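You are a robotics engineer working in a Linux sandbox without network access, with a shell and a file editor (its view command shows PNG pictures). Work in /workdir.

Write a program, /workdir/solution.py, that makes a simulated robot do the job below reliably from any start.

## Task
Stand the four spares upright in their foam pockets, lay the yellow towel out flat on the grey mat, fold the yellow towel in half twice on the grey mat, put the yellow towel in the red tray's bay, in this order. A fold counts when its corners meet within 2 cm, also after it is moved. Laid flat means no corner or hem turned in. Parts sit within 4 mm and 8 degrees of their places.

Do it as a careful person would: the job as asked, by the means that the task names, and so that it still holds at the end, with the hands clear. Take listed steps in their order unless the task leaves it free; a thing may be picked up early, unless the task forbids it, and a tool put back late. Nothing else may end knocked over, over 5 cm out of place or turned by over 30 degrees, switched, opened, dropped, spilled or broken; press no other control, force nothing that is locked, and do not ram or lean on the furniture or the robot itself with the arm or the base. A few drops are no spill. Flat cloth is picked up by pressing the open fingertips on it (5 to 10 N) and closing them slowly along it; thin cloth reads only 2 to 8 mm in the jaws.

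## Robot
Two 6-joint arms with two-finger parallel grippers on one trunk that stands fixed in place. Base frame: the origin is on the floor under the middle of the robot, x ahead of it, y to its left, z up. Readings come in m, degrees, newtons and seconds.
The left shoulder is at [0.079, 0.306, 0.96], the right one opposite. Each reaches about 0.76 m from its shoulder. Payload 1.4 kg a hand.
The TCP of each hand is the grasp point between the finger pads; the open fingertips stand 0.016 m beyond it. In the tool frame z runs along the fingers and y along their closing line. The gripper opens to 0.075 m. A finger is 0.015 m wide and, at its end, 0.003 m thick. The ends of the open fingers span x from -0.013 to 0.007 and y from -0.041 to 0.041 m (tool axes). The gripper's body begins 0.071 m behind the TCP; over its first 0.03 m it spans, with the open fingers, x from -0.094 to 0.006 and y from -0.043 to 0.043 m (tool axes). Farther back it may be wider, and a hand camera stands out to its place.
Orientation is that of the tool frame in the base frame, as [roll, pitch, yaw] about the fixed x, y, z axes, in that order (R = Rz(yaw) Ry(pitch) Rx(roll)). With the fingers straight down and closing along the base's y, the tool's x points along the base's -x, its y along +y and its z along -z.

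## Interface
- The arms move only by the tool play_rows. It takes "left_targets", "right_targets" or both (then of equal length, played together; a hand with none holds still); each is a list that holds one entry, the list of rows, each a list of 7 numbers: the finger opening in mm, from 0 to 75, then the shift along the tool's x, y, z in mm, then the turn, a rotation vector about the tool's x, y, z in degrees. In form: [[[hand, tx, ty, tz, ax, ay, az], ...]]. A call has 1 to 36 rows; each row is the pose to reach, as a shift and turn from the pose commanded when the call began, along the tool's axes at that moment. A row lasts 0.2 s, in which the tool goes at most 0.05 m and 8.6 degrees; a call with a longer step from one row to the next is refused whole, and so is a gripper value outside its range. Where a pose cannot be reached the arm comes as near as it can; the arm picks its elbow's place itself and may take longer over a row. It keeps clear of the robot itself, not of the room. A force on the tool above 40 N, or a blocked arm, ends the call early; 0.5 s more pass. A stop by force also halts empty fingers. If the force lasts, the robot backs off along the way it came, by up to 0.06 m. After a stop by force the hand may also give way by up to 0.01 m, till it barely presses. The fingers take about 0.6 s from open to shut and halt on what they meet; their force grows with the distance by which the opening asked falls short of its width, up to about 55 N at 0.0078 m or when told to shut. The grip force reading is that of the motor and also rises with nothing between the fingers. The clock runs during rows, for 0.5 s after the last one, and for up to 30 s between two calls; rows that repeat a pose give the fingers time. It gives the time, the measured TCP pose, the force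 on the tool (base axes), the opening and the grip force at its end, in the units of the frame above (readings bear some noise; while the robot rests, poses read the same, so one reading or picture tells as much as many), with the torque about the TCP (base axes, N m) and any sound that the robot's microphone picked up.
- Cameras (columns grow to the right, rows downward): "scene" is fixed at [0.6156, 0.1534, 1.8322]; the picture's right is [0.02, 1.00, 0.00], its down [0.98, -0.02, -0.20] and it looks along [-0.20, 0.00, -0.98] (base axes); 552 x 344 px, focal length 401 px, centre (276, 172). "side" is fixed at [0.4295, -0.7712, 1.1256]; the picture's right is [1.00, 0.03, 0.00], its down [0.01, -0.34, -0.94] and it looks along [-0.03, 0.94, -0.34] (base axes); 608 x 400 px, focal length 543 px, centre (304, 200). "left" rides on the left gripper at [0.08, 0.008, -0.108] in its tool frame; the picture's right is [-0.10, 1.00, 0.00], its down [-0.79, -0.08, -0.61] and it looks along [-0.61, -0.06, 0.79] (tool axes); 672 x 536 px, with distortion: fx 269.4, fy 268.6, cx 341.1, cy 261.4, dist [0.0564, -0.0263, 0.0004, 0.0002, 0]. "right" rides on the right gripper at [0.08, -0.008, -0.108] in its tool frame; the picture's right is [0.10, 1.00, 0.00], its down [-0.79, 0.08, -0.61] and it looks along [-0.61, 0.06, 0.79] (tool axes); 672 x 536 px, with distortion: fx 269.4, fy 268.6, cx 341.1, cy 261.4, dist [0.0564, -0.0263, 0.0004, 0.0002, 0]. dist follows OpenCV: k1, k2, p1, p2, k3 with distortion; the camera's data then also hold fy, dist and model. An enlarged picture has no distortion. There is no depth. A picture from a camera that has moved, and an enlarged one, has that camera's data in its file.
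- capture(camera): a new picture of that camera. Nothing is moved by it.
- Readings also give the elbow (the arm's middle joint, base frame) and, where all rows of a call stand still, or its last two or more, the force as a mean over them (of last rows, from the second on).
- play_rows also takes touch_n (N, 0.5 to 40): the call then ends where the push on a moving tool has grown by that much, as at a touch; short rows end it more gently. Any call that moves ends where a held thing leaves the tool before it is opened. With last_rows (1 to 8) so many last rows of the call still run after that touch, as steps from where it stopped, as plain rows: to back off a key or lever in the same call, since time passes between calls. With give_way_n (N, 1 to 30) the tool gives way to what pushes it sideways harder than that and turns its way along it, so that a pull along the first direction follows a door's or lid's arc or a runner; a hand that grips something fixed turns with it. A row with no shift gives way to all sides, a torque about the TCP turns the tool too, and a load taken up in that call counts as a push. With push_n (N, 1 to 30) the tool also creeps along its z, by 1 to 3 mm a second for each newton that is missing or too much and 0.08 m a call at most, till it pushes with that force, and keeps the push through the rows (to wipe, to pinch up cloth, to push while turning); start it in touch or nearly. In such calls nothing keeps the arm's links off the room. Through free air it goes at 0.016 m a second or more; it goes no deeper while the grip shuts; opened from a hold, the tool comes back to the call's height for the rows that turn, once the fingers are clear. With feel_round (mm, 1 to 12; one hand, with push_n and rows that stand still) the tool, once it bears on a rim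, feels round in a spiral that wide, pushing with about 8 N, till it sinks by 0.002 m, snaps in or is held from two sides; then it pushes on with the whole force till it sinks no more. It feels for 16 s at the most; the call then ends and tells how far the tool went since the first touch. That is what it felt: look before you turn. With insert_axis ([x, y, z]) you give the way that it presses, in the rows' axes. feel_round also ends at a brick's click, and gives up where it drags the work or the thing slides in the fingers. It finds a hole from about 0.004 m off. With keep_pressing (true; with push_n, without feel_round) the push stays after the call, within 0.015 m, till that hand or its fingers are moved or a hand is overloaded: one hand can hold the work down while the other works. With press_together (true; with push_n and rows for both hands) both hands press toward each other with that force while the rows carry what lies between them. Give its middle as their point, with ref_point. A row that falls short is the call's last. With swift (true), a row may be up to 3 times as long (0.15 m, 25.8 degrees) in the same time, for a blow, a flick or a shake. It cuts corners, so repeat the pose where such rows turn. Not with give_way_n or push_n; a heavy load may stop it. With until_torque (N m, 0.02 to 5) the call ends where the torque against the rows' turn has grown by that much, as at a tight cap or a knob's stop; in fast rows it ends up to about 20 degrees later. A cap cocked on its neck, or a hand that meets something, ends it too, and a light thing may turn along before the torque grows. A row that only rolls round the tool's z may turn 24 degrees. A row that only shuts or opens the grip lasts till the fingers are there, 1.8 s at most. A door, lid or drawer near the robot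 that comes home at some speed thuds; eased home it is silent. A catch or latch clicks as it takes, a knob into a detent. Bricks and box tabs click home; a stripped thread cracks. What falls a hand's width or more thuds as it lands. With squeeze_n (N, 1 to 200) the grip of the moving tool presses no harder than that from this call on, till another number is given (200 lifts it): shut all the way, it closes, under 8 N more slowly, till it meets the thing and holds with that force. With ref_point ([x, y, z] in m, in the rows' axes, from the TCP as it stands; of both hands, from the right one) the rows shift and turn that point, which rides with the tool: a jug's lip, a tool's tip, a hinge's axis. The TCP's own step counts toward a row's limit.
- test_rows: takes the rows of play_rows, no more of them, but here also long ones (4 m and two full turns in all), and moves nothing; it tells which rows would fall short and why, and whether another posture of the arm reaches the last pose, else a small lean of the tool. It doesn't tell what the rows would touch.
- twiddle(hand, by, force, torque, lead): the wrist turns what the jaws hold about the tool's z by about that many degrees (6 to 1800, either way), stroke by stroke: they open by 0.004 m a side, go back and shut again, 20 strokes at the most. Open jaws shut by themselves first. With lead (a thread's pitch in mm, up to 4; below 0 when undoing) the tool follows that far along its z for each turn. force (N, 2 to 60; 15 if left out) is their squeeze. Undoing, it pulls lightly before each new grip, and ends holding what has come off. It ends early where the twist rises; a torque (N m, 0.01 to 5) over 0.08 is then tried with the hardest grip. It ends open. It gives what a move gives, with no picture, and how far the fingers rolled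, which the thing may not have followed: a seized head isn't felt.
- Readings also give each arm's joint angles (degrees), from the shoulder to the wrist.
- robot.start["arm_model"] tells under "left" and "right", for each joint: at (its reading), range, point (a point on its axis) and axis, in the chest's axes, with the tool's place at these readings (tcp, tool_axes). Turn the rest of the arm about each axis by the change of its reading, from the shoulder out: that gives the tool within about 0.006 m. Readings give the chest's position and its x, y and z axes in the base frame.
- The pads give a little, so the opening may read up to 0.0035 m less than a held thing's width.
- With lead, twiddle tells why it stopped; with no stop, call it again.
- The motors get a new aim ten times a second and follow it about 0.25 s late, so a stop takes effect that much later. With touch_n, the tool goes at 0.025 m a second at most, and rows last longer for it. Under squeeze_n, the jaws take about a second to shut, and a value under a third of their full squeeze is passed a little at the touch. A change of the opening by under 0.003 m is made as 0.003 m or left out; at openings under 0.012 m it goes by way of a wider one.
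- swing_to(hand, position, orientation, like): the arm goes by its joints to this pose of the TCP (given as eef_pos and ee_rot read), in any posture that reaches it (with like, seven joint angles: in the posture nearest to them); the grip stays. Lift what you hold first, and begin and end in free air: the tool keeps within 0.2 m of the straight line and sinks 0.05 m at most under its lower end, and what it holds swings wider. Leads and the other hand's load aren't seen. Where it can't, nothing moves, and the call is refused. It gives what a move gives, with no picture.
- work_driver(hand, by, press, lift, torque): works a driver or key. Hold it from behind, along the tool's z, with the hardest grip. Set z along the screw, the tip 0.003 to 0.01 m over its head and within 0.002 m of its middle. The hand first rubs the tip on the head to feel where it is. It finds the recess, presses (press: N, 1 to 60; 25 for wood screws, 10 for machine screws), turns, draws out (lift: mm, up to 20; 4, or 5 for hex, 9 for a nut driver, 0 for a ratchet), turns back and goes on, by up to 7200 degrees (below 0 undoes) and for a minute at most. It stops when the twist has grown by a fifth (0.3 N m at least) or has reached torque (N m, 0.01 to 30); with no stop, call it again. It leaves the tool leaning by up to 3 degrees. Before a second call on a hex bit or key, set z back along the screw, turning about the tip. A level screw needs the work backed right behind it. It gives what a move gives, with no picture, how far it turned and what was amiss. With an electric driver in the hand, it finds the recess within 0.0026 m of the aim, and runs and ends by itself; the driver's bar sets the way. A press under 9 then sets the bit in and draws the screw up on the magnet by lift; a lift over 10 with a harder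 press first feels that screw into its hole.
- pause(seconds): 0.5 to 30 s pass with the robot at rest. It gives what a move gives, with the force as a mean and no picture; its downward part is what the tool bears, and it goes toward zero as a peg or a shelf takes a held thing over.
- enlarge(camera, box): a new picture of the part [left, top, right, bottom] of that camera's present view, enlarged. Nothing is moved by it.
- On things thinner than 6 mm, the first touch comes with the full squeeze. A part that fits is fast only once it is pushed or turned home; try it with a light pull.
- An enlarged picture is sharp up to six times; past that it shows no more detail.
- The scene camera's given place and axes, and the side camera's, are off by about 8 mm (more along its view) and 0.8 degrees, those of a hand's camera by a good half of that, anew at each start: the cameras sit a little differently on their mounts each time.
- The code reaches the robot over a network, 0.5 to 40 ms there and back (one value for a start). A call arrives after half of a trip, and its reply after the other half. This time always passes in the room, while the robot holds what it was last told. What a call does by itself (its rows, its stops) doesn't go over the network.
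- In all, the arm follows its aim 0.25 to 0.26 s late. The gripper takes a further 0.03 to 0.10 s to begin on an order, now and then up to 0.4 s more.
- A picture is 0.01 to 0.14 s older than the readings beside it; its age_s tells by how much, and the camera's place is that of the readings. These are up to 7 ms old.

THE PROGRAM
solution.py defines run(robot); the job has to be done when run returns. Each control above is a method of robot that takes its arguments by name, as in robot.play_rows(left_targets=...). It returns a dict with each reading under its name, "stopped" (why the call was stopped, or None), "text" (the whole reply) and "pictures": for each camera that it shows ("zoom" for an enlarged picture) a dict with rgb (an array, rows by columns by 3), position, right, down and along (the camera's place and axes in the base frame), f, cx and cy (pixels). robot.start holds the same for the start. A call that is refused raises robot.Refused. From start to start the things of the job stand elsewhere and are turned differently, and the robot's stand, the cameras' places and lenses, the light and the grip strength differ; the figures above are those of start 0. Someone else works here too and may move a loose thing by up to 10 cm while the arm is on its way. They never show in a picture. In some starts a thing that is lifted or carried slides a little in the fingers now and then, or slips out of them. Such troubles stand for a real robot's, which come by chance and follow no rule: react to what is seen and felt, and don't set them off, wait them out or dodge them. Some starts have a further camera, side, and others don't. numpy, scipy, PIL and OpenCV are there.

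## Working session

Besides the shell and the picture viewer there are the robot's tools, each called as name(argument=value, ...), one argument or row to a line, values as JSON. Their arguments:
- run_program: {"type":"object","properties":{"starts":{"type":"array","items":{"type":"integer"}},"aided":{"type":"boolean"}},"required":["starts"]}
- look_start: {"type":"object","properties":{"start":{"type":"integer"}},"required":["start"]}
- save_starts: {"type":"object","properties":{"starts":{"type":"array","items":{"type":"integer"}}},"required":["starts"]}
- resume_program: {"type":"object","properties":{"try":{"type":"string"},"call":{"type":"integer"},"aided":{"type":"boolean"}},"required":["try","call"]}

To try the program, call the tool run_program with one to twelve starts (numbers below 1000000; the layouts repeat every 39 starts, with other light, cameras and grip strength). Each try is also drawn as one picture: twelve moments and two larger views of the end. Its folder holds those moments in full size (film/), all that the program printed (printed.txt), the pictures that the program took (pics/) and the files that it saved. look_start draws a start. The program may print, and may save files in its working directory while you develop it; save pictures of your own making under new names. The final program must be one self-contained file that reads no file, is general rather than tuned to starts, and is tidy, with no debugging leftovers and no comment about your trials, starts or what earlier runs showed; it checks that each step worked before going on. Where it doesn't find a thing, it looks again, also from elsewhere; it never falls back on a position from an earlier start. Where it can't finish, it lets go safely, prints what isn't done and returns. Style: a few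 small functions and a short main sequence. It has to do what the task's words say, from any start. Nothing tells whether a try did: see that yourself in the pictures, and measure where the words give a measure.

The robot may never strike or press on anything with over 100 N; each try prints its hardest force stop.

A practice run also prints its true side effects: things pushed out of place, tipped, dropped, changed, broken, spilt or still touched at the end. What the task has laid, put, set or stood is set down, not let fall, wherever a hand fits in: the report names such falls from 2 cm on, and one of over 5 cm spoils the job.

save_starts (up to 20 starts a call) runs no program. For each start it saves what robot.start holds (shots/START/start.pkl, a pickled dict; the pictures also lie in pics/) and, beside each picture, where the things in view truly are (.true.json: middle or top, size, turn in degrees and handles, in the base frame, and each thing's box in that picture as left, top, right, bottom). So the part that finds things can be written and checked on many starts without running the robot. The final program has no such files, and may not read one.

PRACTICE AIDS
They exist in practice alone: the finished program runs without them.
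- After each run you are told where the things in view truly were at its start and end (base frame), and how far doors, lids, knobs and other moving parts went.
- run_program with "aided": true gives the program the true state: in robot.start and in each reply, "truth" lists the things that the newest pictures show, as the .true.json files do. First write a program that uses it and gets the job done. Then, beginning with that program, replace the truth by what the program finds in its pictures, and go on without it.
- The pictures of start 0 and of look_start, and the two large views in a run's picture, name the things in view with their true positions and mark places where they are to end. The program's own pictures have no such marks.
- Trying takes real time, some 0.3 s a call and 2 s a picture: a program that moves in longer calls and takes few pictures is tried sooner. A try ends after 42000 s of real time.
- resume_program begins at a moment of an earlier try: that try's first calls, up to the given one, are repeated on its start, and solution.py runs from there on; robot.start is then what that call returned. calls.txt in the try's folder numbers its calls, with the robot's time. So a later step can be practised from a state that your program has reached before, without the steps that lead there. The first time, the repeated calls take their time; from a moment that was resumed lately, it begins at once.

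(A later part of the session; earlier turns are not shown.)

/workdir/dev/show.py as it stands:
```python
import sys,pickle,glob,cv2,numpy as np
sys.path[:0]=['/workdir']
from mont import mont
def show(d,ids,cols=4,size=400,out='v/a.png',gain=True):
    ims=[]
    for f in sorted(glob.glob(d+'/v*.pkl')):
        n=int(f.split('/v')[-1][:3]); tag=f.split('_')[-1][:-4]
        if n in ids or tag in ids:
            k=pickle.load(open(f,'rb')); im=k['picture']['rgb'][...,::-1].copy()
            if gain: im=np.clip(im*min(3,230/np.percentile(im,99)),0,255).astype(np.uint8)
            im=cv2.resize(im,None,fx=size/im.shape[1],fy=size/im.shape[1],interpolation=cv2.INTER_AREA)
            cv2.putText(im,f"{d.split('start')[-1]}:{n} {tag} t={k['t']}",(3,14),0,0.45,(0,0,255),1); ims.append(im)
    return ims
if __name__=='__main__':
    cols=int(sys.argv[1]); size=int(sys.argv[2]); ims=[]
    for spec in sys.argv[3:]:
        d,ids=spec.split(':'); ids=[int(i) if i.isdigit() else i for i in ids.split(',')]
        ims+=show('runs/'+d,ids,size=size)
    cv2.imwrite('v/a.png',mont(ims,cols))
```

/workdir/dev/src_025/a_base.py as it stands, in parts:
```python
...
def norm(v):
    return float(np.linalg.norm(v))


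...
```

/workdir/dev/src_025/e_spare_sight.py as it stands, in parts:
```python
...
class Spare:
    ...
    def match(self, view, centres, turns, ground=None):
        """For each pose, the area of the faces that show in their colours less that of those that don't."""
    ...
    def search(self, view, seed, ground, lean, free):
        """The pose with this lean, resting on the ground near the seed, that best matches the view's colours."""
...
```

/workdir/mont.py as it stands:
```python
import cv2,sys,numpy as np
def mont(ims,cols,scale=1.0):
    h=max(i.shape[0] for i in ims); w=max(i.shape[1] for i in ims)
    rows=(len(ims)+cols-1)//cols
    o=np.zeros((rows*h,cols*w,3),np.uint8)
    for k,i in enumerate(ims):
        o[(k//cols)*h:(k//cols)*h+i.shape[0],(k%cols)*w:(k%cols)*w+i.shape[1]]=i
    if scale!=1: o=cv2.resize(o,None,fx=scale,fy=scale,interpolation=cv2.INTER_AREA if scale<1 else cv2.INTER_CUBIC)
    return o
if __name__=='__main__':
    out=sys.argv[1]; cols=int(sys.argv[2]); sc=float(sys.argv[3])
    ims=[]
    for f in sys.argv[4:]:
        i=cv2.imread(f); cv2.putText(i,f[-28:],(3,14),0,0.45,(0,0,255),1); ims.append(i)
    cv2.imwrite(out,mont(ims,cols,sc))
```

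View /workdir/v/a.png

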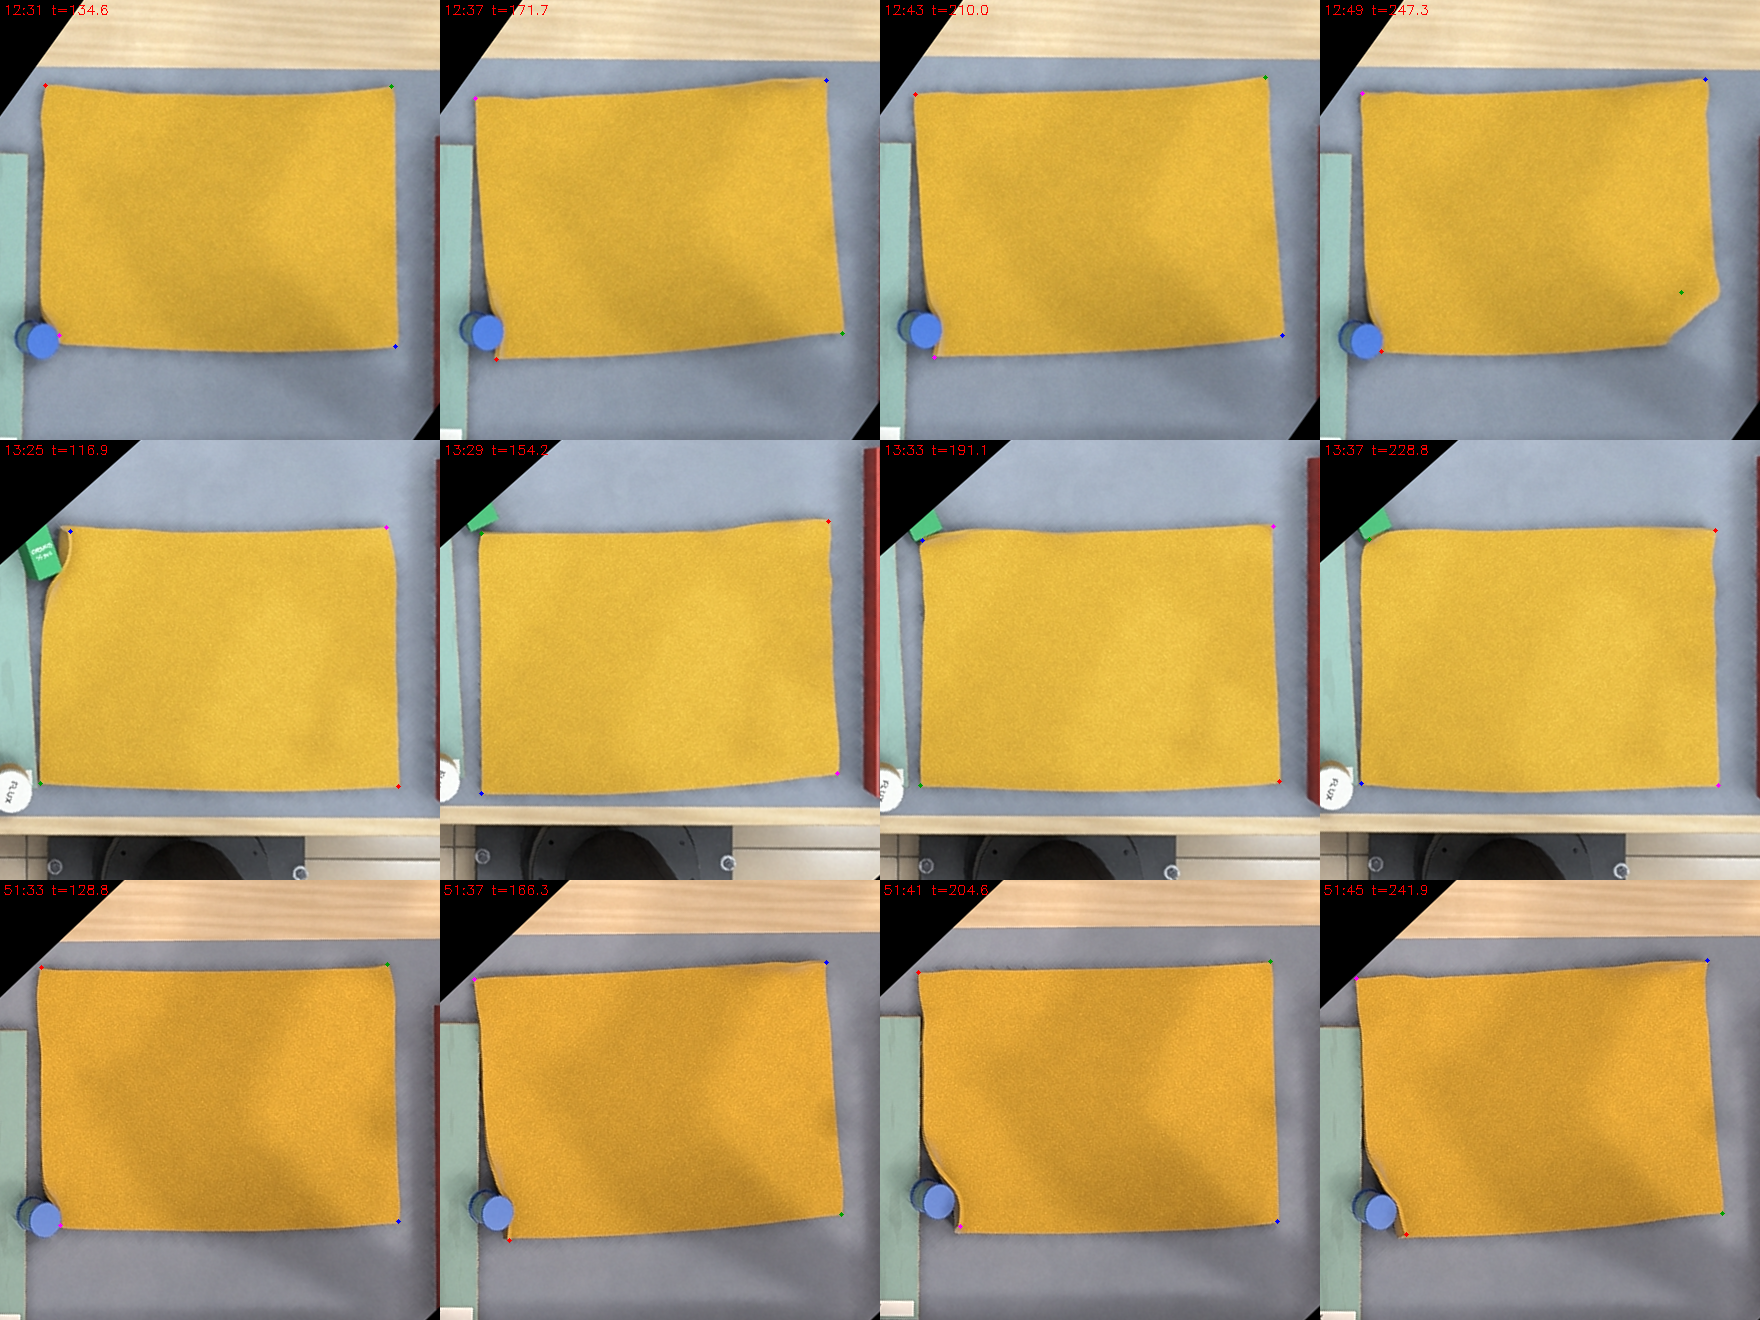

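```bash
cd /workdir; for s in 45 80; do echo "== $s"; awk '/^STEP fold_away/{f=1} f{print} /^SPREAD fold_away/{if(f){f=0; print "--------"}}' runs/026*start$s/log.txt | cut -c1-230 | head -64; done
```

```text
== 45
STEP fold_away 156.9
pinch left [-151, 181, 0] [0.9998 0.021  0.    ] 0.0 True 0.018 pitch 0 lean 7
pinch right [-143, -163, 0] [0.9998 0.021  0.    ] 0.0 True 0.018 pitch 0 lean 7
   t=164.5 left p=[0.2932 0.3691 0.7949] e=[-2.8  0.1 -1.6] r=[-0.1  0.6  0.1] tilt=6 F=[-0.1  0.1  2. ] w=0.0248 g=0.0 dq=[-0.1  0.3  0.1  0.3 -0.   0. ]
   t=164.5 right p=[0.3032 0.0266 0.7978] e=[-0.9  1.6  1.3] r=[0.5 0.  0.1] tilt=7 F=[0.4 0.2 2. ] w=0.0253 g=0.0 dq=[ 0.1 -0.4  0.2 -0.2 -0.3  0. ]
   look left 111 d [-0.7  0.1  0.3] [-0.  -0.   0.1] sd [1.  0.4 1.2]
   view 31 left
   hem 1.0 0.48
   look right 131 d [-0.9 -0.5  0. ] [0.1 0.  0. ] sd [0.8 0.3 0.7]
   view 32 right
   hem 0.0 0.5
   t=166.1 left p=[0.295  0.3686 0.7509] e=[-2.  -0.4 -1.6] r=[ 0.1  0.5 -0. ] tilt=6 F=[ 0.3 -0.7  2.7] w=0.0248 g=0.1 dq=[0.2 0.4 0.  0.1 0.1 0.1]
   t=166.1 right p=[0.3025 0.0243 0.7503] e=[-1.6 -0.7 -2.2] r=[-0.1  0.3  0.2] tilt=7 F=[-0.2 -1.   2.1] w=0.0253 g=0.0 dq=[ 0.1  0.2  0.2 -0.1 -0.2 -0.2]
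   t=167.7 left p=[0.2938 0.368  0.7386] e=[-3.2 -1.1  2.1] r=[-0.1  0.7 -0. ] tilt=6 F=[-2.7 -2.6 10.7] w=0.0248 g=0.0 dq=[ 0.2 -0.7 -0.1  1.5  0.   0.2]
   t=167.7 right p=[0.3044 0.0252 0.738 ] e=[0.3 0.3 1.5] r=[-0.2 -0.2 -0.1] tilt=7 F=[-0.6  1.1  2.8] w=0.0253 g=0.1 dq=[ 0.1 -0.1 -0.2  0.3  0.3  0.2]
   look left 106 d [0.5 0.1 0.6] [ 0.1 -0.1 -0. ] sd [1.  0.4 1.2]
   view 33 left
   look right 117 d [ 0.4 -2.3  1. ] [ 0.1 -0.  -0.5] sd [0.9 0.2 0.8]
   view 34 right
   t=170.5 left p=[0.2999 0.3695 0.7398] e=[-6.6  0.2  3.7] r=[ 0.9  2.4 -0. ] tilt=5 F=[-6.  -2.2 23.5] w=0.0069 g=42.1 dq=[ 0.7 -0.5 -1.   3.9  1.2  0.6]
   t=170.5 right p=[0.3066 0.0247 0.7397] e=[-7.  -0.5  3.6] r=[-0.6  1.2  0.1] tilt=6 F=[-4.5 -3.  11.2] w=0.0076 g=16.1 dq=[ 0.5 -0.3 -0.4  1.9 -0.6  0.4]
   grip 171.2 [(0.0069, 42.0), (0.0076, 16.2)] None
   look left 85 d [-0.9 -0.4  0.1] [ 0.   0.2 -0. ] sd [1.1 0.3 1.1]
   view 35 left
   look right 104 d [-0.5 -0.3  0.1] [-0.1  0.   0.1] sd [0.3 0.2 0.4]
   view 36 right
GLANCE closed 171.2 [[-135, -179, 6], [109, -176, 11], [122, 200, 3], [-147, 198, 5]] {'left': ([-142, 181, 5], 0.0069), 'right': ([-135, -163, 5], 0.0076)}
   t=173.1 left p=[0.3137 0.3686 0.7724] e=[ 2.7 -0.9  2.4] r=[-0.4 -0.5  0.1] tilt=7 F=[-0.9 -0.3 -3. ] w=0.0028 g=19.6 dq=[-0.  -0.5 -0.3  0.3 -0.4  0.2]
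   t=173.1 right p=[0.3187 0.0253 0.769 ] e=[ 0.6  0.7 -0.9] r=[0.1 0.3 0.4] tilt=7 F=[-1.   0.3 -2.6] w=0.0025 g=53.8 dq=[-0.1  0.3 -0.4  0.2 -0.4 -0.5]
   held [(0.0028, 19.6), (0.0025, 53.8)]
   t=175.7 left p=[0.242  0.3776 0.8782] e=[ 2.  -0.7  3.2] r=[-0.2 -1.1  0.3] tilt=1 F=[ 3.  -0.3  1.1] w=0.0028 g=19.4 dq=[ 0.  -1.  -0.1  0.  -0.3  0.3]
   t=175.7 right p=[0.244  0.0375 0.8772] e=[4.  2.5 2.2] r=[ 0.5 -0.8  0.5] tilt=1 F=[4.3 5.5 0.2] w=0.0025 g=53.9 dq=[-0.1 -0.1 -0.5 -0.3  0.4 -0.6]
   view 37 zoom
GLANCE drawn 175.7 [[-195, -162, 139], [-12, -170, 10], [3, 205, 3], [-200, 208, 143]] {'left': ([-199, 190, 143], 0.0028), 'right': ([-197, -150, 142], 0.0025)}
FOLD left start [-148, 196, 3] end [1, 201, 3] b [0, 196, 0] w 0.0028
FOLD right start [-140, -176, 3] end [-15, -168, 3] b [-22, -151, 0] w 0.0025
   t=179.1 left p=[0.3931 0.3864 0.8053] e=[ 3.3  0.1 -0.2] r=[ 0.  -1.  -0.1] tilt=28 F=[-5.2  0.4  1. ] w=0.0028 g=19.0 dq=[ 0.  -0.4  0.2 -0.9  0.  -0.1]
   t=179.1 right p=[0.4077 0.0434 0.7755] e=[5.2 5.4 5.3] r=[ 1.  -1.3  0.2] tilt=19 F=[-2.8 -0.7  1.4] w=0.0023 g=54.5 dq=[ 0.1  0.1 -1.6 -0.1  0.1 -0.1]
GLANCE arched 179.1 [[-32, -157, 35], [-12, -170, 9], [2, 205, 3], [-46, 214, 70]] {'left': ([-48, 199, 70], 0.0028), 'right': ([-34, -144, 41], 0.0023)}
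   look left 73 d [ 2.5 -1.4 -1.9] [ 0.4 -0.4  0.2] sd [1.7 0.4 0.9]
   view 38 left
   look right 148 d [ 1.2  0.2 -0.5] [ 0.3 -0.6  0.4] sd [1.2 0.1 0.4]
   view 39 right
   t=181.8 left p=[0.4371 0.383  0.7516] e=[-4.3 -1.   5.6] r=[0.1 1.  0.4] tilt=29 F=[-6.2 -0.3  1.9] w=0.0028 g=19.6 dq=[ 0.1 -0.5  0.1  1.3 -0.   0.5]
   t=181.8 right p=[0.4197 0.0414 0.7506] e=[0.8 4.1 4.6] r=[ 0.7 -0.2  0.2] tilt=19 F=[-1.3 -1.   3.2] w=0.0023 g=53.5 dq=[ 0.2  0.1 -1.3  0.6 -0.4 -0. ]
   t=182.5 left p=[0.4367 0.3828 0.7505] e=[-4.8 -1.3  4.5] r=[0.4 1.2 0.4] tilt=29 F=[-5.  -1.7  3.7] w=0.003 g=19.3 dq=[ 0.2 -0.1 -0.3  1.6  0.1  0.8]
   t=182.5 right p=[0.4213 0.0415 0.7509] e=[2.4 4.2 4.9] r=[ 0.8 -0.6  0.2] tilt=19 F=[0.9 1.7 1. ] w=0.0023 g=53.5 dq=[ 0.1  0.1 -1.3  0.3 -0.3 -0.1]
   look left 69 d [ 0.8  0.1 -1.2] [-0.1 -0.3 -0.3] sd [2.2 0.4 1.3]
   view 40 left
   look right 128 d [-0.6  0.5  0.1] [0.1 0.1 0. ] sd [0.8 0.1 0.4]
   view 41 right
GLANCE placed 182.5 [[-20, -160, 11], [-10, -170, 4], [7, 203, 3], [-3, 213, 15]] {'left': ([-4, 195, 14], 0.003), 'right': ([-21, -146, 16], 0.0023)}
   lean [np.float64(29.0), np.float64(11.0)]
   grip 184.2 [(0.0159, 0.0), (0.0163, 0.1)] None
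   t=186.4 left p=[0.4898 0.3805 0.8027] e=[ 5.8 -0.1 -0.9] r=[-0.1 -1.1 -0.4] tilt=16 F=[-0.1  0.  -1.5] w=0.0159 g=0.0 dq=[ 0.   0.2 -0.5 -0.8 -0.  -0.4]
   t=186.4 right p=[0.4543 0.036  0.8057] e=[-0.  -2.1 -3.7] r=[-0.4  0.5 -0.3] tilt=20 F=[ 0.3  0.7 -1.5] w=0.0163 g=0.0 dq=[-0.2  1.1 -1.3  0.8  0.   0.2]
GLANCE let go 186.4 [[25, -148, 9], [-10, -170, 4], [4, 203, 3], [0, 212, 9]] {}
   t=193.5 left p=[0.1114 0.5136 0.9836] e=[-0.9  0.2  3.6] r=[ 0.8 -0.2 -0.4] tilt=1 F=[ 0.1  0.1 -1.8] w=0.0159 g=0.1 dq=[-0.1 -0.8 -0.2  0.2  0.  -0.6]
   t=193.5 right p=[ 0.2725 -0.3546  0.9851] e=[0.  2.1 5.1] r=[-0.1 -1.1  0.5] tilt=1 F=[-0.4  1.1 -2.4] w=0.0163 g=0.1 dq=[ 0.4 -1.1 -0.1  0.2 -0.2 -0.1]
   view 42 zoom
TOWEL 42 193.5 box [153. 387.] at [-63.  22.] yaw 3.1 area 0.512 TRUE [[25, -148, 9], [-10, -170, 4], [4, 203, 3], [0, 212, 9]] open 0.53 d01,12,23,30,02,13=[41, 373, 10, 361, 352, 382]
   view 43 zoom
folded? [11.9  5.6] 0.881
   view 44 zoom
== 80
STEP fold_away 209.1
pinch left [-197, 164, 0] [0.9988 0.0482 0.    ] 0.0 True 0.018 pitch 0 lean 7
pinch right [-179, -183, 0] [0.9988 0.0482 0.    ] 0.0 True 0.018 pitch 0 lean 7
   t=217.0 left p=[0.2962 0.3929 0.7951] e=[-2.4 -0.  -1.4] r=[-0.2  0.7 -0. ] tilt=6 F=[-0.1  0.8  1.9] w=0.0254 g=0.1 dq=[-0.2  0.4 -0.1  0.5 -0.1 -0.2]
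   t=217.0 right p=[0.3177 0.0465 0.7981] e=[0.6 1.  1.6] r=[0.1 0.1 0.3] tilt=7 F=[0.9 1.2 0.9] w=0.025 g=0.2 dq=[-0.   0.  -0.5  0.4 -0.2 -0.3]
   look left 108 d [ 0.1 -0.   0.2] [ 0.1 -0.  -0. ] sd [0.6 0.3 1.2]
   view 35 left
   hem -0.5 0.51
   look right 143 d [-0.8  1.4 -0.9] [-0.   0.   0.6] sd [0.4 0.3 0.5]
   view 36 right
   hem -0.5 0.51
   t=218.7 left p=[0.2972 0.3924 0.7514] e=[-0.8 -0.5 -1.1] r=[-0.   0.3  0.1] tilt=7 F=[0.  1.1 0.6] w=0.0254 g=0.1 dq=[ 0.1  0.3 -0.1  0.1  0.1  0.2]
   t=218.7 right p=[0.3159 0.045  0.7522] e=[-0.7 -0.5 -0.3] r=[-0.   0.   0.3] tilt=7 F=[0.  0.1 2.6] w=0.025 g=0.1 dq=[ 0.1 -0.2  0.4 -0.2 -0.  -0.3]
   t=220.3 left p=[0.2933 0.3912 0.738 ] e=[-4.7 -1.7  1.5] r=[-0.3  0.7  0.4] tilt=6 F=[-1.2 -2.8  9.2] w=0.0254 g=0.1 dq=[ 0.1 -0.8  0.3  1.2 -0.1  0.5]
   t=220.3 right p=[0.3164 0.0457 0.7381] e=[-0.2  0.2  1.6] r=[ 0.1  0.1 -0.2] tilt=7 F=[0.1 1.  1.9] w=0.025 g=0.1 dq=[-0.  -0.2 -0.1  0.2 -0.1  0.2]
   look left 86 d [ 0.4 -0.8  0.3] [ 0.1 -0.1 -0. ] sd [0.5 0.3 1.4]
   view 37 left
   look right 120 d [ 0.2 -1.4  0.1] [ 0.1 -0.  -0.6] sd [0.3 0.2 0.3]
   view 38 right
   t=223.2 left p=[0.3035 0.3923 0.7381] e=[-4.1 -1.   1.9] r=[0.  1.4 0.2] tilt=5 F=[-5.2 -3.  20.7] w=0.0078 g=23.0 dq=[ 0.3 -0.4 -0.6  2.3  0.4  0.5]
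   t=223.2 right p=[0.3198 0.0449 0.7387] e=[-6.3 -1.1  2.6] r=[-0.8  0.6  0.2] tilt=6 F=[-5.  -2.5 11.9] w=0.0067 g=13.0 dq=[ 0.6 -0.2 -0.1  1.4 -0.   0.3]
   grip 223.9 [(0.0078, 23.9), (0.0067, 13.6)] None
   look left 77 d [-0.1  0.1 -0.1] [0.  0.1 0.2] sd [0.8 0.4 1.4]
   view 39 left
   look right 102 d [-0.2 -0.1 -0.4] [-0.1  0.   0.2] sd [0.4 0.3 0.7]
   view 40 right
GLANCE closed 223.9 [[-169, -199, 6], [78, -188, 10], [77, 186, 5], [-193, 180, 4]] {'left': ([-187, 164, 3], 0.0078), 'right': ([-171, -184, 3], 0.0067)}
   t=225.8 left p=[0.3181 0.3926 0.771 ] e=[ 2.7 -0.4  3. ] r=[-0.1 -0.4  0.2] tilt=7 F=[-0.6  0.3 -2. ] w=0.0025 g=55.9 dq=[ 0.2 -0.4 -0.5  0.6 -0.1  0.4]
   t=225.8 right p=[0.3326 0.0477 0.7678] e=[ 1.   2.4 -0.5] r=[0.2 0.  0.2] tilt=7 F=[-0.4  0.3 -1. ] w=0.0024 g=56.4 dq=[ 0.   0.4 -0.7  0.1 -0.2 -0.2]
   held [(0.0025, 55.9), (0.0024, 56.4)]
   t=228.4 left p=[0.2425 0.4118 0.8779] e=[ 2.5 -1.3  2.9] r=[ 0.1 -1.   0. ] tilt=1 F=[ 3.6 -0.6  0.3] w=0.0025 g=56.0 dq=[ 0.4 -0.9 -0.1 -0.1 -0.3  0.4]
   t=228.4 right p=[0.2439 0.0696 0.8771] e=[3.9 1.8 2.1] r=[ 0.7 -0.8  0.5] tilt=1 F=[ 3.   5.9 -0.2] w=0.0024 g=55.6 dq=[-0.1 -0.4  0.1 -0.7  0.4 -0.6]
   view 41 zoom
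GLANCE drawn 228.4 [[-245, -172, 141], [-64, -181, 10], [-48, 189, 5], [-249, 198, 148]] {'left': ([-248, 183, 143], 0.0025), 'right': ([-246, -159, 142], 0.0024)}
FOLD left start [-197, 178, 3] end [-49, 188, 3] b [-50, 184, 0] w 0.0025
FOLD right start [-176, -197, 3] end [-67, -180, 3] b [-74, -164, 0] w 0.0024
   t=231.9 left p=[0.3935 0.4149 0.8059] e=[ 5.2 -0.5  0.4] r=[-0.3 -1.1  0.4] tilt=28 F=[-4.2 -0.5 -0.2] w=0.0024 g=56.1 dq=[-0.  -0.  -0.7 -0.4 -0.6  0. ]
   t=231.9 right p=[0.4035 0.0729 0.777 ] e=[4.3 7.7 6.7] r=[ 1.2 -1.2  0.4] tilt=22 F=[-3.9 -2.   1.4] w=0.0024 g=55.9 dq=[ 0.3  0.9 -3.4  0.9 -0.1 -0.1]
GLANCE arched 231.9 [[-88, -171, 37], [-65, -181, 10], [-50, 190, 5], [-94, 202, 72]] {'left': ([-97, 186, 71], 0.0024), 'right': ([-87, -156, 42], 0.0024)}
   look left 66 d [ 1.4  0.4 -1.6] [ 0.2 -0.2  0.3] sd [1.7 0.4 1.5]
   view 42 left
   look right 151 d [-1.2 -2.5  1.1] [-0.  -0.3  0.4] sd [0.5 0.2 0.4]
   view 43 right
   t=234.6 left p=[0.4396 0.4123 0.7518] e=[-0.4 -0.6  5.8] r=[-0.1 -0.2  0.2] tilt=28 F=[-6.5 -1.4  3.4] w=0.0024 g=56.2 dq=[-0.  -1.   0.6  0.3 -0.2  0.1]
   t=234.6 right p=[0.4166 0.0681 0.7488] e=[1.  3.7 2.8] r=[ 0.8 -0.3  0.4] tilt=22 F=[-1.7 -0.3  2.1] w=0.0024 g=55.9 dq=[ 0.1  0.  -0.6 -0.1 -0.5 -0.3]
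   t=235.4 left p=[0.4413 0.4128 0.7492] e=[ 1.3 -0.1  3.2] r=[0.1 0.  0.6] tilt=29 F=[-6.2 -0.5  3.2] w=0.0025 g=55.6 dq=[-0.   0.3 -1.3  1.1 -0.2  0.6]
   t=235.4 right p=[0.4169 0.0673 0.7472] e=[1.3 2.9 1.2] r=[ 0.8 -0.5  0.6] tilt=22 F=[0.9 1.6 2.2] w=0.0024 g=55.8 dq=[ 0.  -0.5  0.8 -1.  -0.4 -0.6]
   look left 56 d [ 1.1  0.4 -1.2] [-0.1 -0.4 -0.2] sd [2.2 0.4 1.3]
   view 44 left
   look right 125 d [-0.5  0.7  0.5] [-0.1  0.2 -0.2] sd [0.4 0.3 0.5]
   view 45 right
GLANCE placed 235.4 [[-73, -172, 6], [-63, -181, 3], [-46, 187, 2], [-47, 201, 16]] {'left': ([-48, 184, 13], 0.0025), 'right': ([-74, -161, 13], 0.0024)}
   lean [np.float64(28.0), np.float64(9.0)]
   grip 236.9 [(0.0155, 0.0), (0.0154, 0.0)] None
   t=239.1 left p=[0.497  0.4119 0.8021] e=[6.5 1.3 0.5] r=[ 0.  -1.4  0.1] tilt=16 F=[ 2.9 -0.3 -1. ] w=0.0155 g=0.0 dq=[-0.1  0.1 -0.8 -0.8 -0.1 -0.1]
   t=239.1 right p=[0.4516 0.0654 0.8088] e=[3.2 2.4 3.5] r=[ 0.3 -0.6  0.3] tilt=25 F=[-0.4  0.2 -1.2] w=0.0154 g=0.0 dq=[ 0.   1.3 -3.3  1.5  0.1 -0.3]
GLANCE let go 239.1 [[-27, -163, 5], [-63, -182, 3], [-48, 189, 3], [-46, 199, 11]] {}
   t=246.6 left p=[0.1121 0.5133 0.9824] e=[-0.3 -0.2  2.4] r=[ 0.6  0.  -0.7] tilt=1 F=[ 0.3 -0.2 -2.4] w=0.0155 g=0.1 dq=[ 0.2 -0.6 -0.1  0.1  0.1 -0.5]
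   t=246.6 right p=[ 0.2729 -0.3557  0.986 ] e=[0.4 1.  6. ] r=[-0.1 -1.7 -0.2] tilt=2 F=[-0.8  0.8 -2.3] w=0.0154 g=0.0 dq=[ 0.1 -1.5 -0.2 -0.  -0.2  0.2]
   view 46 zoom
TOWEL 46 246.6 box [153. 381.] at [-109.    8.] yaw 1.5 area 0.510 TRUE [[-27, -163, 5], [-63, -182, 3], [-48, 189, 3], [-46, 199, 11]] open 0.53 d01,12,23,30,02,13=[41, 371, 10, 362, 353, 381]
   view 47 zoom
folded? [12.5  0.3] 0.887
   view 48 zoom
```

```bash
cd /workdir; cat > dev/t44.py <<'E'
import sys,re,glob,ast,numpy as np
for f in sorted(sum([glob.glob(f'runs/{r}_*/log.txt') for r in sys.argv[1:]],[])):
    step=None
    for l in open(f):
        if l.startswith('STEP'): step=l.split()[1]
        if step!='fold_away': continue
        if l.startswith('GLANCE placed'):
            m=re.match(r'GLANCE placed [\d.]+ (\[\[.*\]\]) (\{.*\})',l); C=np.array(ast.literal_eval(m[1])); H=ast.literal_eval(m[2])
        if l.startswith('   lean'): lean=re.findall(r'\(([-\d.]+)\)',l)
        if l.startswith('GLANCE let go'):
            m=re.match(r'GLANCE let go [\d.]+ (\[\[.*\]\])',l); D=np.array(ast.literal_eval(m[1]))
            s=f.split('/')[1].ljust(13)
            for h,le in zip(('left','right'),lean):
                if h not in H: continue
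                p=np.array(H[h][0]); o=np.argsort(np.linalg.norm(C[:,:2]-p[:2],axis=1))[:2]; top,bot=sorted(o,key=lambda i:-C[i,2])
                s+=f" | {h[0]} lean {le:>5} hz {p[2]:2d} cz {C[top,2]:2d} moved {str(D[top]-C[top]):15s} misfit {str((D[top]-D[bot])[:2]):10s}"
            print(s)
E
python dev/t44.py 023 024 026
```

```text
024_start0    | l lean  27.0 hz 17 cz 17 moved [ 6  0 -8]      misfit [-5  3]    | r lean  10.0 hz 13 cz 18 moved [16  5 -5]      misfit [-2  2]   
024_start1    | l lean  28.0 hz 17 cz 17 moved [ 5 -1 -5]      misfit [-5  4]    | r lean  15.0 hz 14 cz 12 moved [ 5  0 -1]      misfit [-1  1]   
024_start10   | l lean  23.0 hz 33 cz 36 moved [ 1 -3 -8]      misfit [-22  -3]  | r lean  16.0 hz 14 cz 11 moved [ 8  2 -1]      misfit [-3  5]   
024_start12   | l lean  28.0 hz 14 cz 17 moved [ 4 -3 -7]      misfit [ 0 -3]    | r lean  21.0 hz 14 cz 12 moved [15 -4  3]      misfit [9 3]     
024_start17   | l lean  22.0 hz 16 cz 16 moved [ 9 -4 -4]      misfit [-4 -1]    | r lean  18.0 hz 16 cz 18 moved [ 9  1 -7]      misfit [-3  0]   
024_start2    | l lean  30.0 hz 16 cz 19 moved [ 3 -2 -8]      misfit [0 3]      | r lean   9.0 hz 16 cz 14 moved [23 -7  3]      misfit [14  1]   
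024_start6    | l lean  27.0 hz 14 cz 16 moved [ 3 -2 -6]      misfit [-4  2]    | r lean   9.0 hz 15 cz 12 moved [ 3 -2 -4]      misfit [ 6 -2]   
024_start7    | l lean  27.0 hz 13 cz 24 moved [  2   7 -12]   misfit [2 1]      | r lean   7.0 hz 15 cz 14 moved [13  4 -1]      misfit [2 4]     
024_start9    | l lean  30.0 hz 15 cz 16 moved [ 6 -2 -5]      misfit [-2  2]    | r lean  18.0 hz 13 cz 14 moved [ 7  3 -1]      misfit [0 3]     
026_start17   | l lean  22.0 hz 16 cz 17 moved [ 6  0 -3]      misfit [-5  8]    | r lean  16.0 hz 13 cz 13 moved [12  6  3]      misfit [6 8]     
026_start2    | l lean  28.0 hz 16 cz 15 moved [ 3 -2 -2]      misfit [-8 12]    | r lean   5.0 hz 14 cz 11 moved [17  3  9]      misfit [7 8]     
026_start45   | l lean  29.0 hz 14 cz 15 moved [ 3 -1 -6]      misfit [-4  9]    | r lean  11.0 hz 16 cz 11 moved [45 12 -2]      misfit [35 22]   
026_start45   | l lean  28.0 hz 15 cz 19 moved [ 3  0 -7]      misfit [-5 10]    | r lean   8.0 hz 16 cz 11 moved [19  6  5]      misfit [ 7 11]   
026_start48   | l lean  30.0 hz 16 cz 17 moved [ 4 -3 -8]      misfit [-5  8]    | r lean  17.0 hz 14 cz  7 moved [8 1 4]         misfit [-1  4]   
026_start6    | l lean  28.0 hz 16 cz 15 moved [ 3 -1 -4]      misfit [-6  7]    | r lean  14.0 hz 15 cz 13 moved [23 -8 -3]      misfit [14  7]   
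026_start80   | l lean  28.0 hz 13 cz 16 moved [ 1 -2 -5]      misfit [ 2 10]    | r lean   9.0 hz 13 cz  6 moved [46  9 -1]      misfit [36 19]   
026_start84   | l lean  25.0 hz 14 cz 15 moved [ 1 -1 -5]      misfit [-4  7]    | r lean   7.0 hz 15 cz 11 moved [10  0 -1]      misfit [2 8]     
026_start9    | l lean  30.0 hz 14 cz 15 moved [ 5 -3 -4]      misfit [-8  9]    | r lean  17.0 hz 15 cz 14 moved [ 8 -1  0]      misfit [3 6]     
```

```bash
cd /workdir; cat > dev/t45.py <<'E'
import sys,re,glob,ast,itertools,numpy as np
rows=[]
for f in sorted(sum([glob.glob(f'runs/{r}_*/log.txt') for r in sys.argv[1:]],[])):
    step=None; last=None
    for l in open(f):
        if l.startswith('STEP'): step=l.split()[1]
        if l.startswith('TOWEL'): last=l
        if l.startswith('folded?') and last:
            C=np.array(ast.literal_eval(re.search(r'TRUE (\[\[.*\]\])',last)[1])); D=sorted(round(np.linalg.norm((a-b)[:2])) for a,b in itertools.combinations(C,2))
            rows.append((step,D[1] if D[-1]>200 else D[-1],f.split('/')[1].replace('start',''),last.split()[1],l.strip()[8:])); last=None
for r in sorted(rows): print(*r)
E
python dev/t45.py 024 026
```

```text
fold_across 5 024_6 53 [ -4.7 185.7] 0.964
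fold_across 9 024_17 49 [-5.7 -2.5] 0.933
fold_across 10 026_9 62 [-4.1  2.1] 0.919
fold_across 13 024_12 61 [36.1 77. ] 0.712
fold_across 16 026_2 46 [-4.5  0.7] 0.95
fold_across 16 026_84 62 [ 0.1 -3.4] 0.928
fold_across 18 024_7 49 [ 2.2 16.2] 0.907
fold_across 18 024_9 45 [3.1 0.2] 0.923
fold_across 19 024_6 60 [47.  71.8] 0.674
fold_across 21 024_2 64 [5.4 0.9] 0.914
fold_across 22 026_48 63 [3.6 2.5] 0.906
fold_across 23 024_0 57 [13.6  2.5] 0.887
fold_across 23 026_17 54 [-4.3 -1.2] 0.954
fold_across 27 024_1 45 [ 4.2 -0.3] 0.947
fold_across 29 024_10 47 [ 1.9 -2.8] 0.953
fold_across 29 026_45 50 [28.2 52.7] 0.743
fold_across 34 026_80 54 [ 3.2 -2.2] 0.936
fold_across 50 026_6 55 [14.6  2.2] 0.891
fold_away 3 024_9 38 [-2.8 -1. ] 0.972
fold_away 4 024_17 42 [ 0.1 -0.5] 0.948
fold_away 4 024_7 42 [2.1 7.5] 0.923
fold_away 6 024_0 50 [-0.5 -0. ] 0.948
fold_away 6 024_1 38 [-3.1  2. ] 0.963
fold_away 6 024_6 46 [-0.1 -1.2] 0.958
fold_away 8 026_84 54 [1.1 4.3] 0.939
fold_away 9 024_12 54 [-1.7 -3. ] 0.94
fold_away 9 026_48 55 [-1.4  3.8] 0.954
fold_away 10 026_17 46 [-0.1  2.8] 0.952
fold_away 12 026_9 54 [-0.2  1.2] 0.955
fold_away 13 026_45 72 [1.7 4.3] 0.933
fold_away 14 024_2 57 [ 0.5 -3.9] 0.944
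fold_away 14 026_2 38 [4.4 3. ] 0.923
fold_away 16 026_6 47 [4.8 0.5] 0.922
fold_away 22 024_10 40 [2.2 0.3] 0.935
fold_away 41 026_45 42 [11.9  5.6] 0.881
fold_away 41 026_80 46 [12.5  0.3] 0.887
stow 11 026_9 78 [ 0.9 -0.6] 0.916
stow 14 026_84 78 [11.3  3.1] 0.912
stow 17 026_2 62 [7.1 2.6] 0.932
stow 18 024_17 63 [ 6.3 -2.7] 0.881
stow 19 024_7 63 [0.9 5.6] 0.937
stow 25 026_48 79 [8.3 2.6] 0.893
stow 26 024_9 59 [3.4 6.8] 0.906
stow 32 024_10 61 [13.5  3. ] 0.909
stow 33 024_1 59 [-1.2  2.2] 0.92
stow 33 026_80 70 [12.3  5.5] 0.905
stow 35 026_17 70 [17.3  8.1] 0.893
stow 48 026_6 75 [10.6 -2.9] 0.885
stow 49 026_6 67 [12.  -0.6] 0.885
stow 52 024_0 71 [11.7  2.7] 0.902
stow 121 026_6 87 [ 5.7 34.8] 0.824
turn_bundle 9 026_9 66 [-6.1 -0.4] 0.928
turn_bundle 14 024_17 52 [-4.9 -5.5] 0.925
turn_bundle 14 026_2 50 [-4.   1.6] 0.934
turn_bundle 14 026_84 66 [3.9 0.3] 0.907
turn_bundle 17 024_7 52 [2.2 2.2] 0.941
turn_bundle 17 024_9 48 [0.6 0.2] 0.921
turn_bundle 21 024_2 67 [4.3 0.3] 0.928
turn_bundle 21 026_48 67 [4.6 1.7] 0.906
turn_bundle 25 026_17 58 [ 2. -2.] 0.944
turn_bundle 29 024_1 48 [ 6.2 -0.5] 0.929
turn_bundle 29 024_10 50 [ 0.4 -3.7] 0.945
turn_bundle 30 024_0 60 [14.8 -0.1] 0.893
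turn_bundle 31 026_80 58 [ 6.1 -2.2] 0.92
turn_bundle 54 026_6 59 [14.9  3.5] 0.877
```

```bash
cd /workdir; python dev/show.py 3 640 026_start45:41 026_start80:45 026_start9:53 026_start45:40 026_start84:53 026_start6:46; grep -n "view 5[0-6]\|view 4[4-7]" runs/026_start9/log.txt runs/026_start84/log.txt runs/026_start6/log.txt | head -40
```

```text
runs/026_start9/log.txt:305:   view 44 right
runs/026_start9/log.txt:312:   view 45 left
runs/026_start9/log.txt:314:   view 46 right
runs/026_start9/log.txt:319:   view 47 left
runs/026_start9/log.txt:336:   view 50 left
runs/026_start9/log.txt:338:   view 51 right
runs/026_start9/log.txt:344:   view 52 left
runs/026_start9/log.txt:346:   view 53 right
runs/026_start9/log.txt:355:   view 54 zoom
runs/026_start9/log.txt:357:   view 55 zoom
runs/026_start9/log.txt:359:   view 56 zoom
runs/026_start84/log.txt:296:   view 44 right
runs/026_start84/log.txt:303:   view 45 left
runs/026_start84/log.txt:305:   view 46 right
runs/026_start84/log.txt:310:   view 47 left
runs/026_start84/log.txt:327:   view 50 left
runs/026_start84/log.txt:329:   view 51 right
runs/026_start84/log.txt:335:   view 52 left
runs/026_start84/log.txt:337:   view 53 right
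runs/026_start84/log.txt:346:   view 54 zoom
runs/026_start84/log.txt:348:   view 55 zoom
runs/026_start84/log.txt:350:   view 56 zoom
runs/026_start6/log.txt:274:   view 44 right
runs/026_start6/log.txt:280:   view 45 left
runs/026_start6/log.txt:282:   view 46 right
runs/026_start6/log.txt:291:   view 47 zoom
runs/026_start6/log.txt:301:   view 50 left
runs/026_start6/log.txt:306:   view 51 left
runs/026_start6/log.txt:310:   view 52 left
runs/026_start6/log.txt:318:   view 53 left
runs/026_start6/log.txt:322:   view 54 left
runs/026_start6/log.txt:329:   view 55 zoom
runs/026_start6/log.txt:331:   view 56 zoom
```

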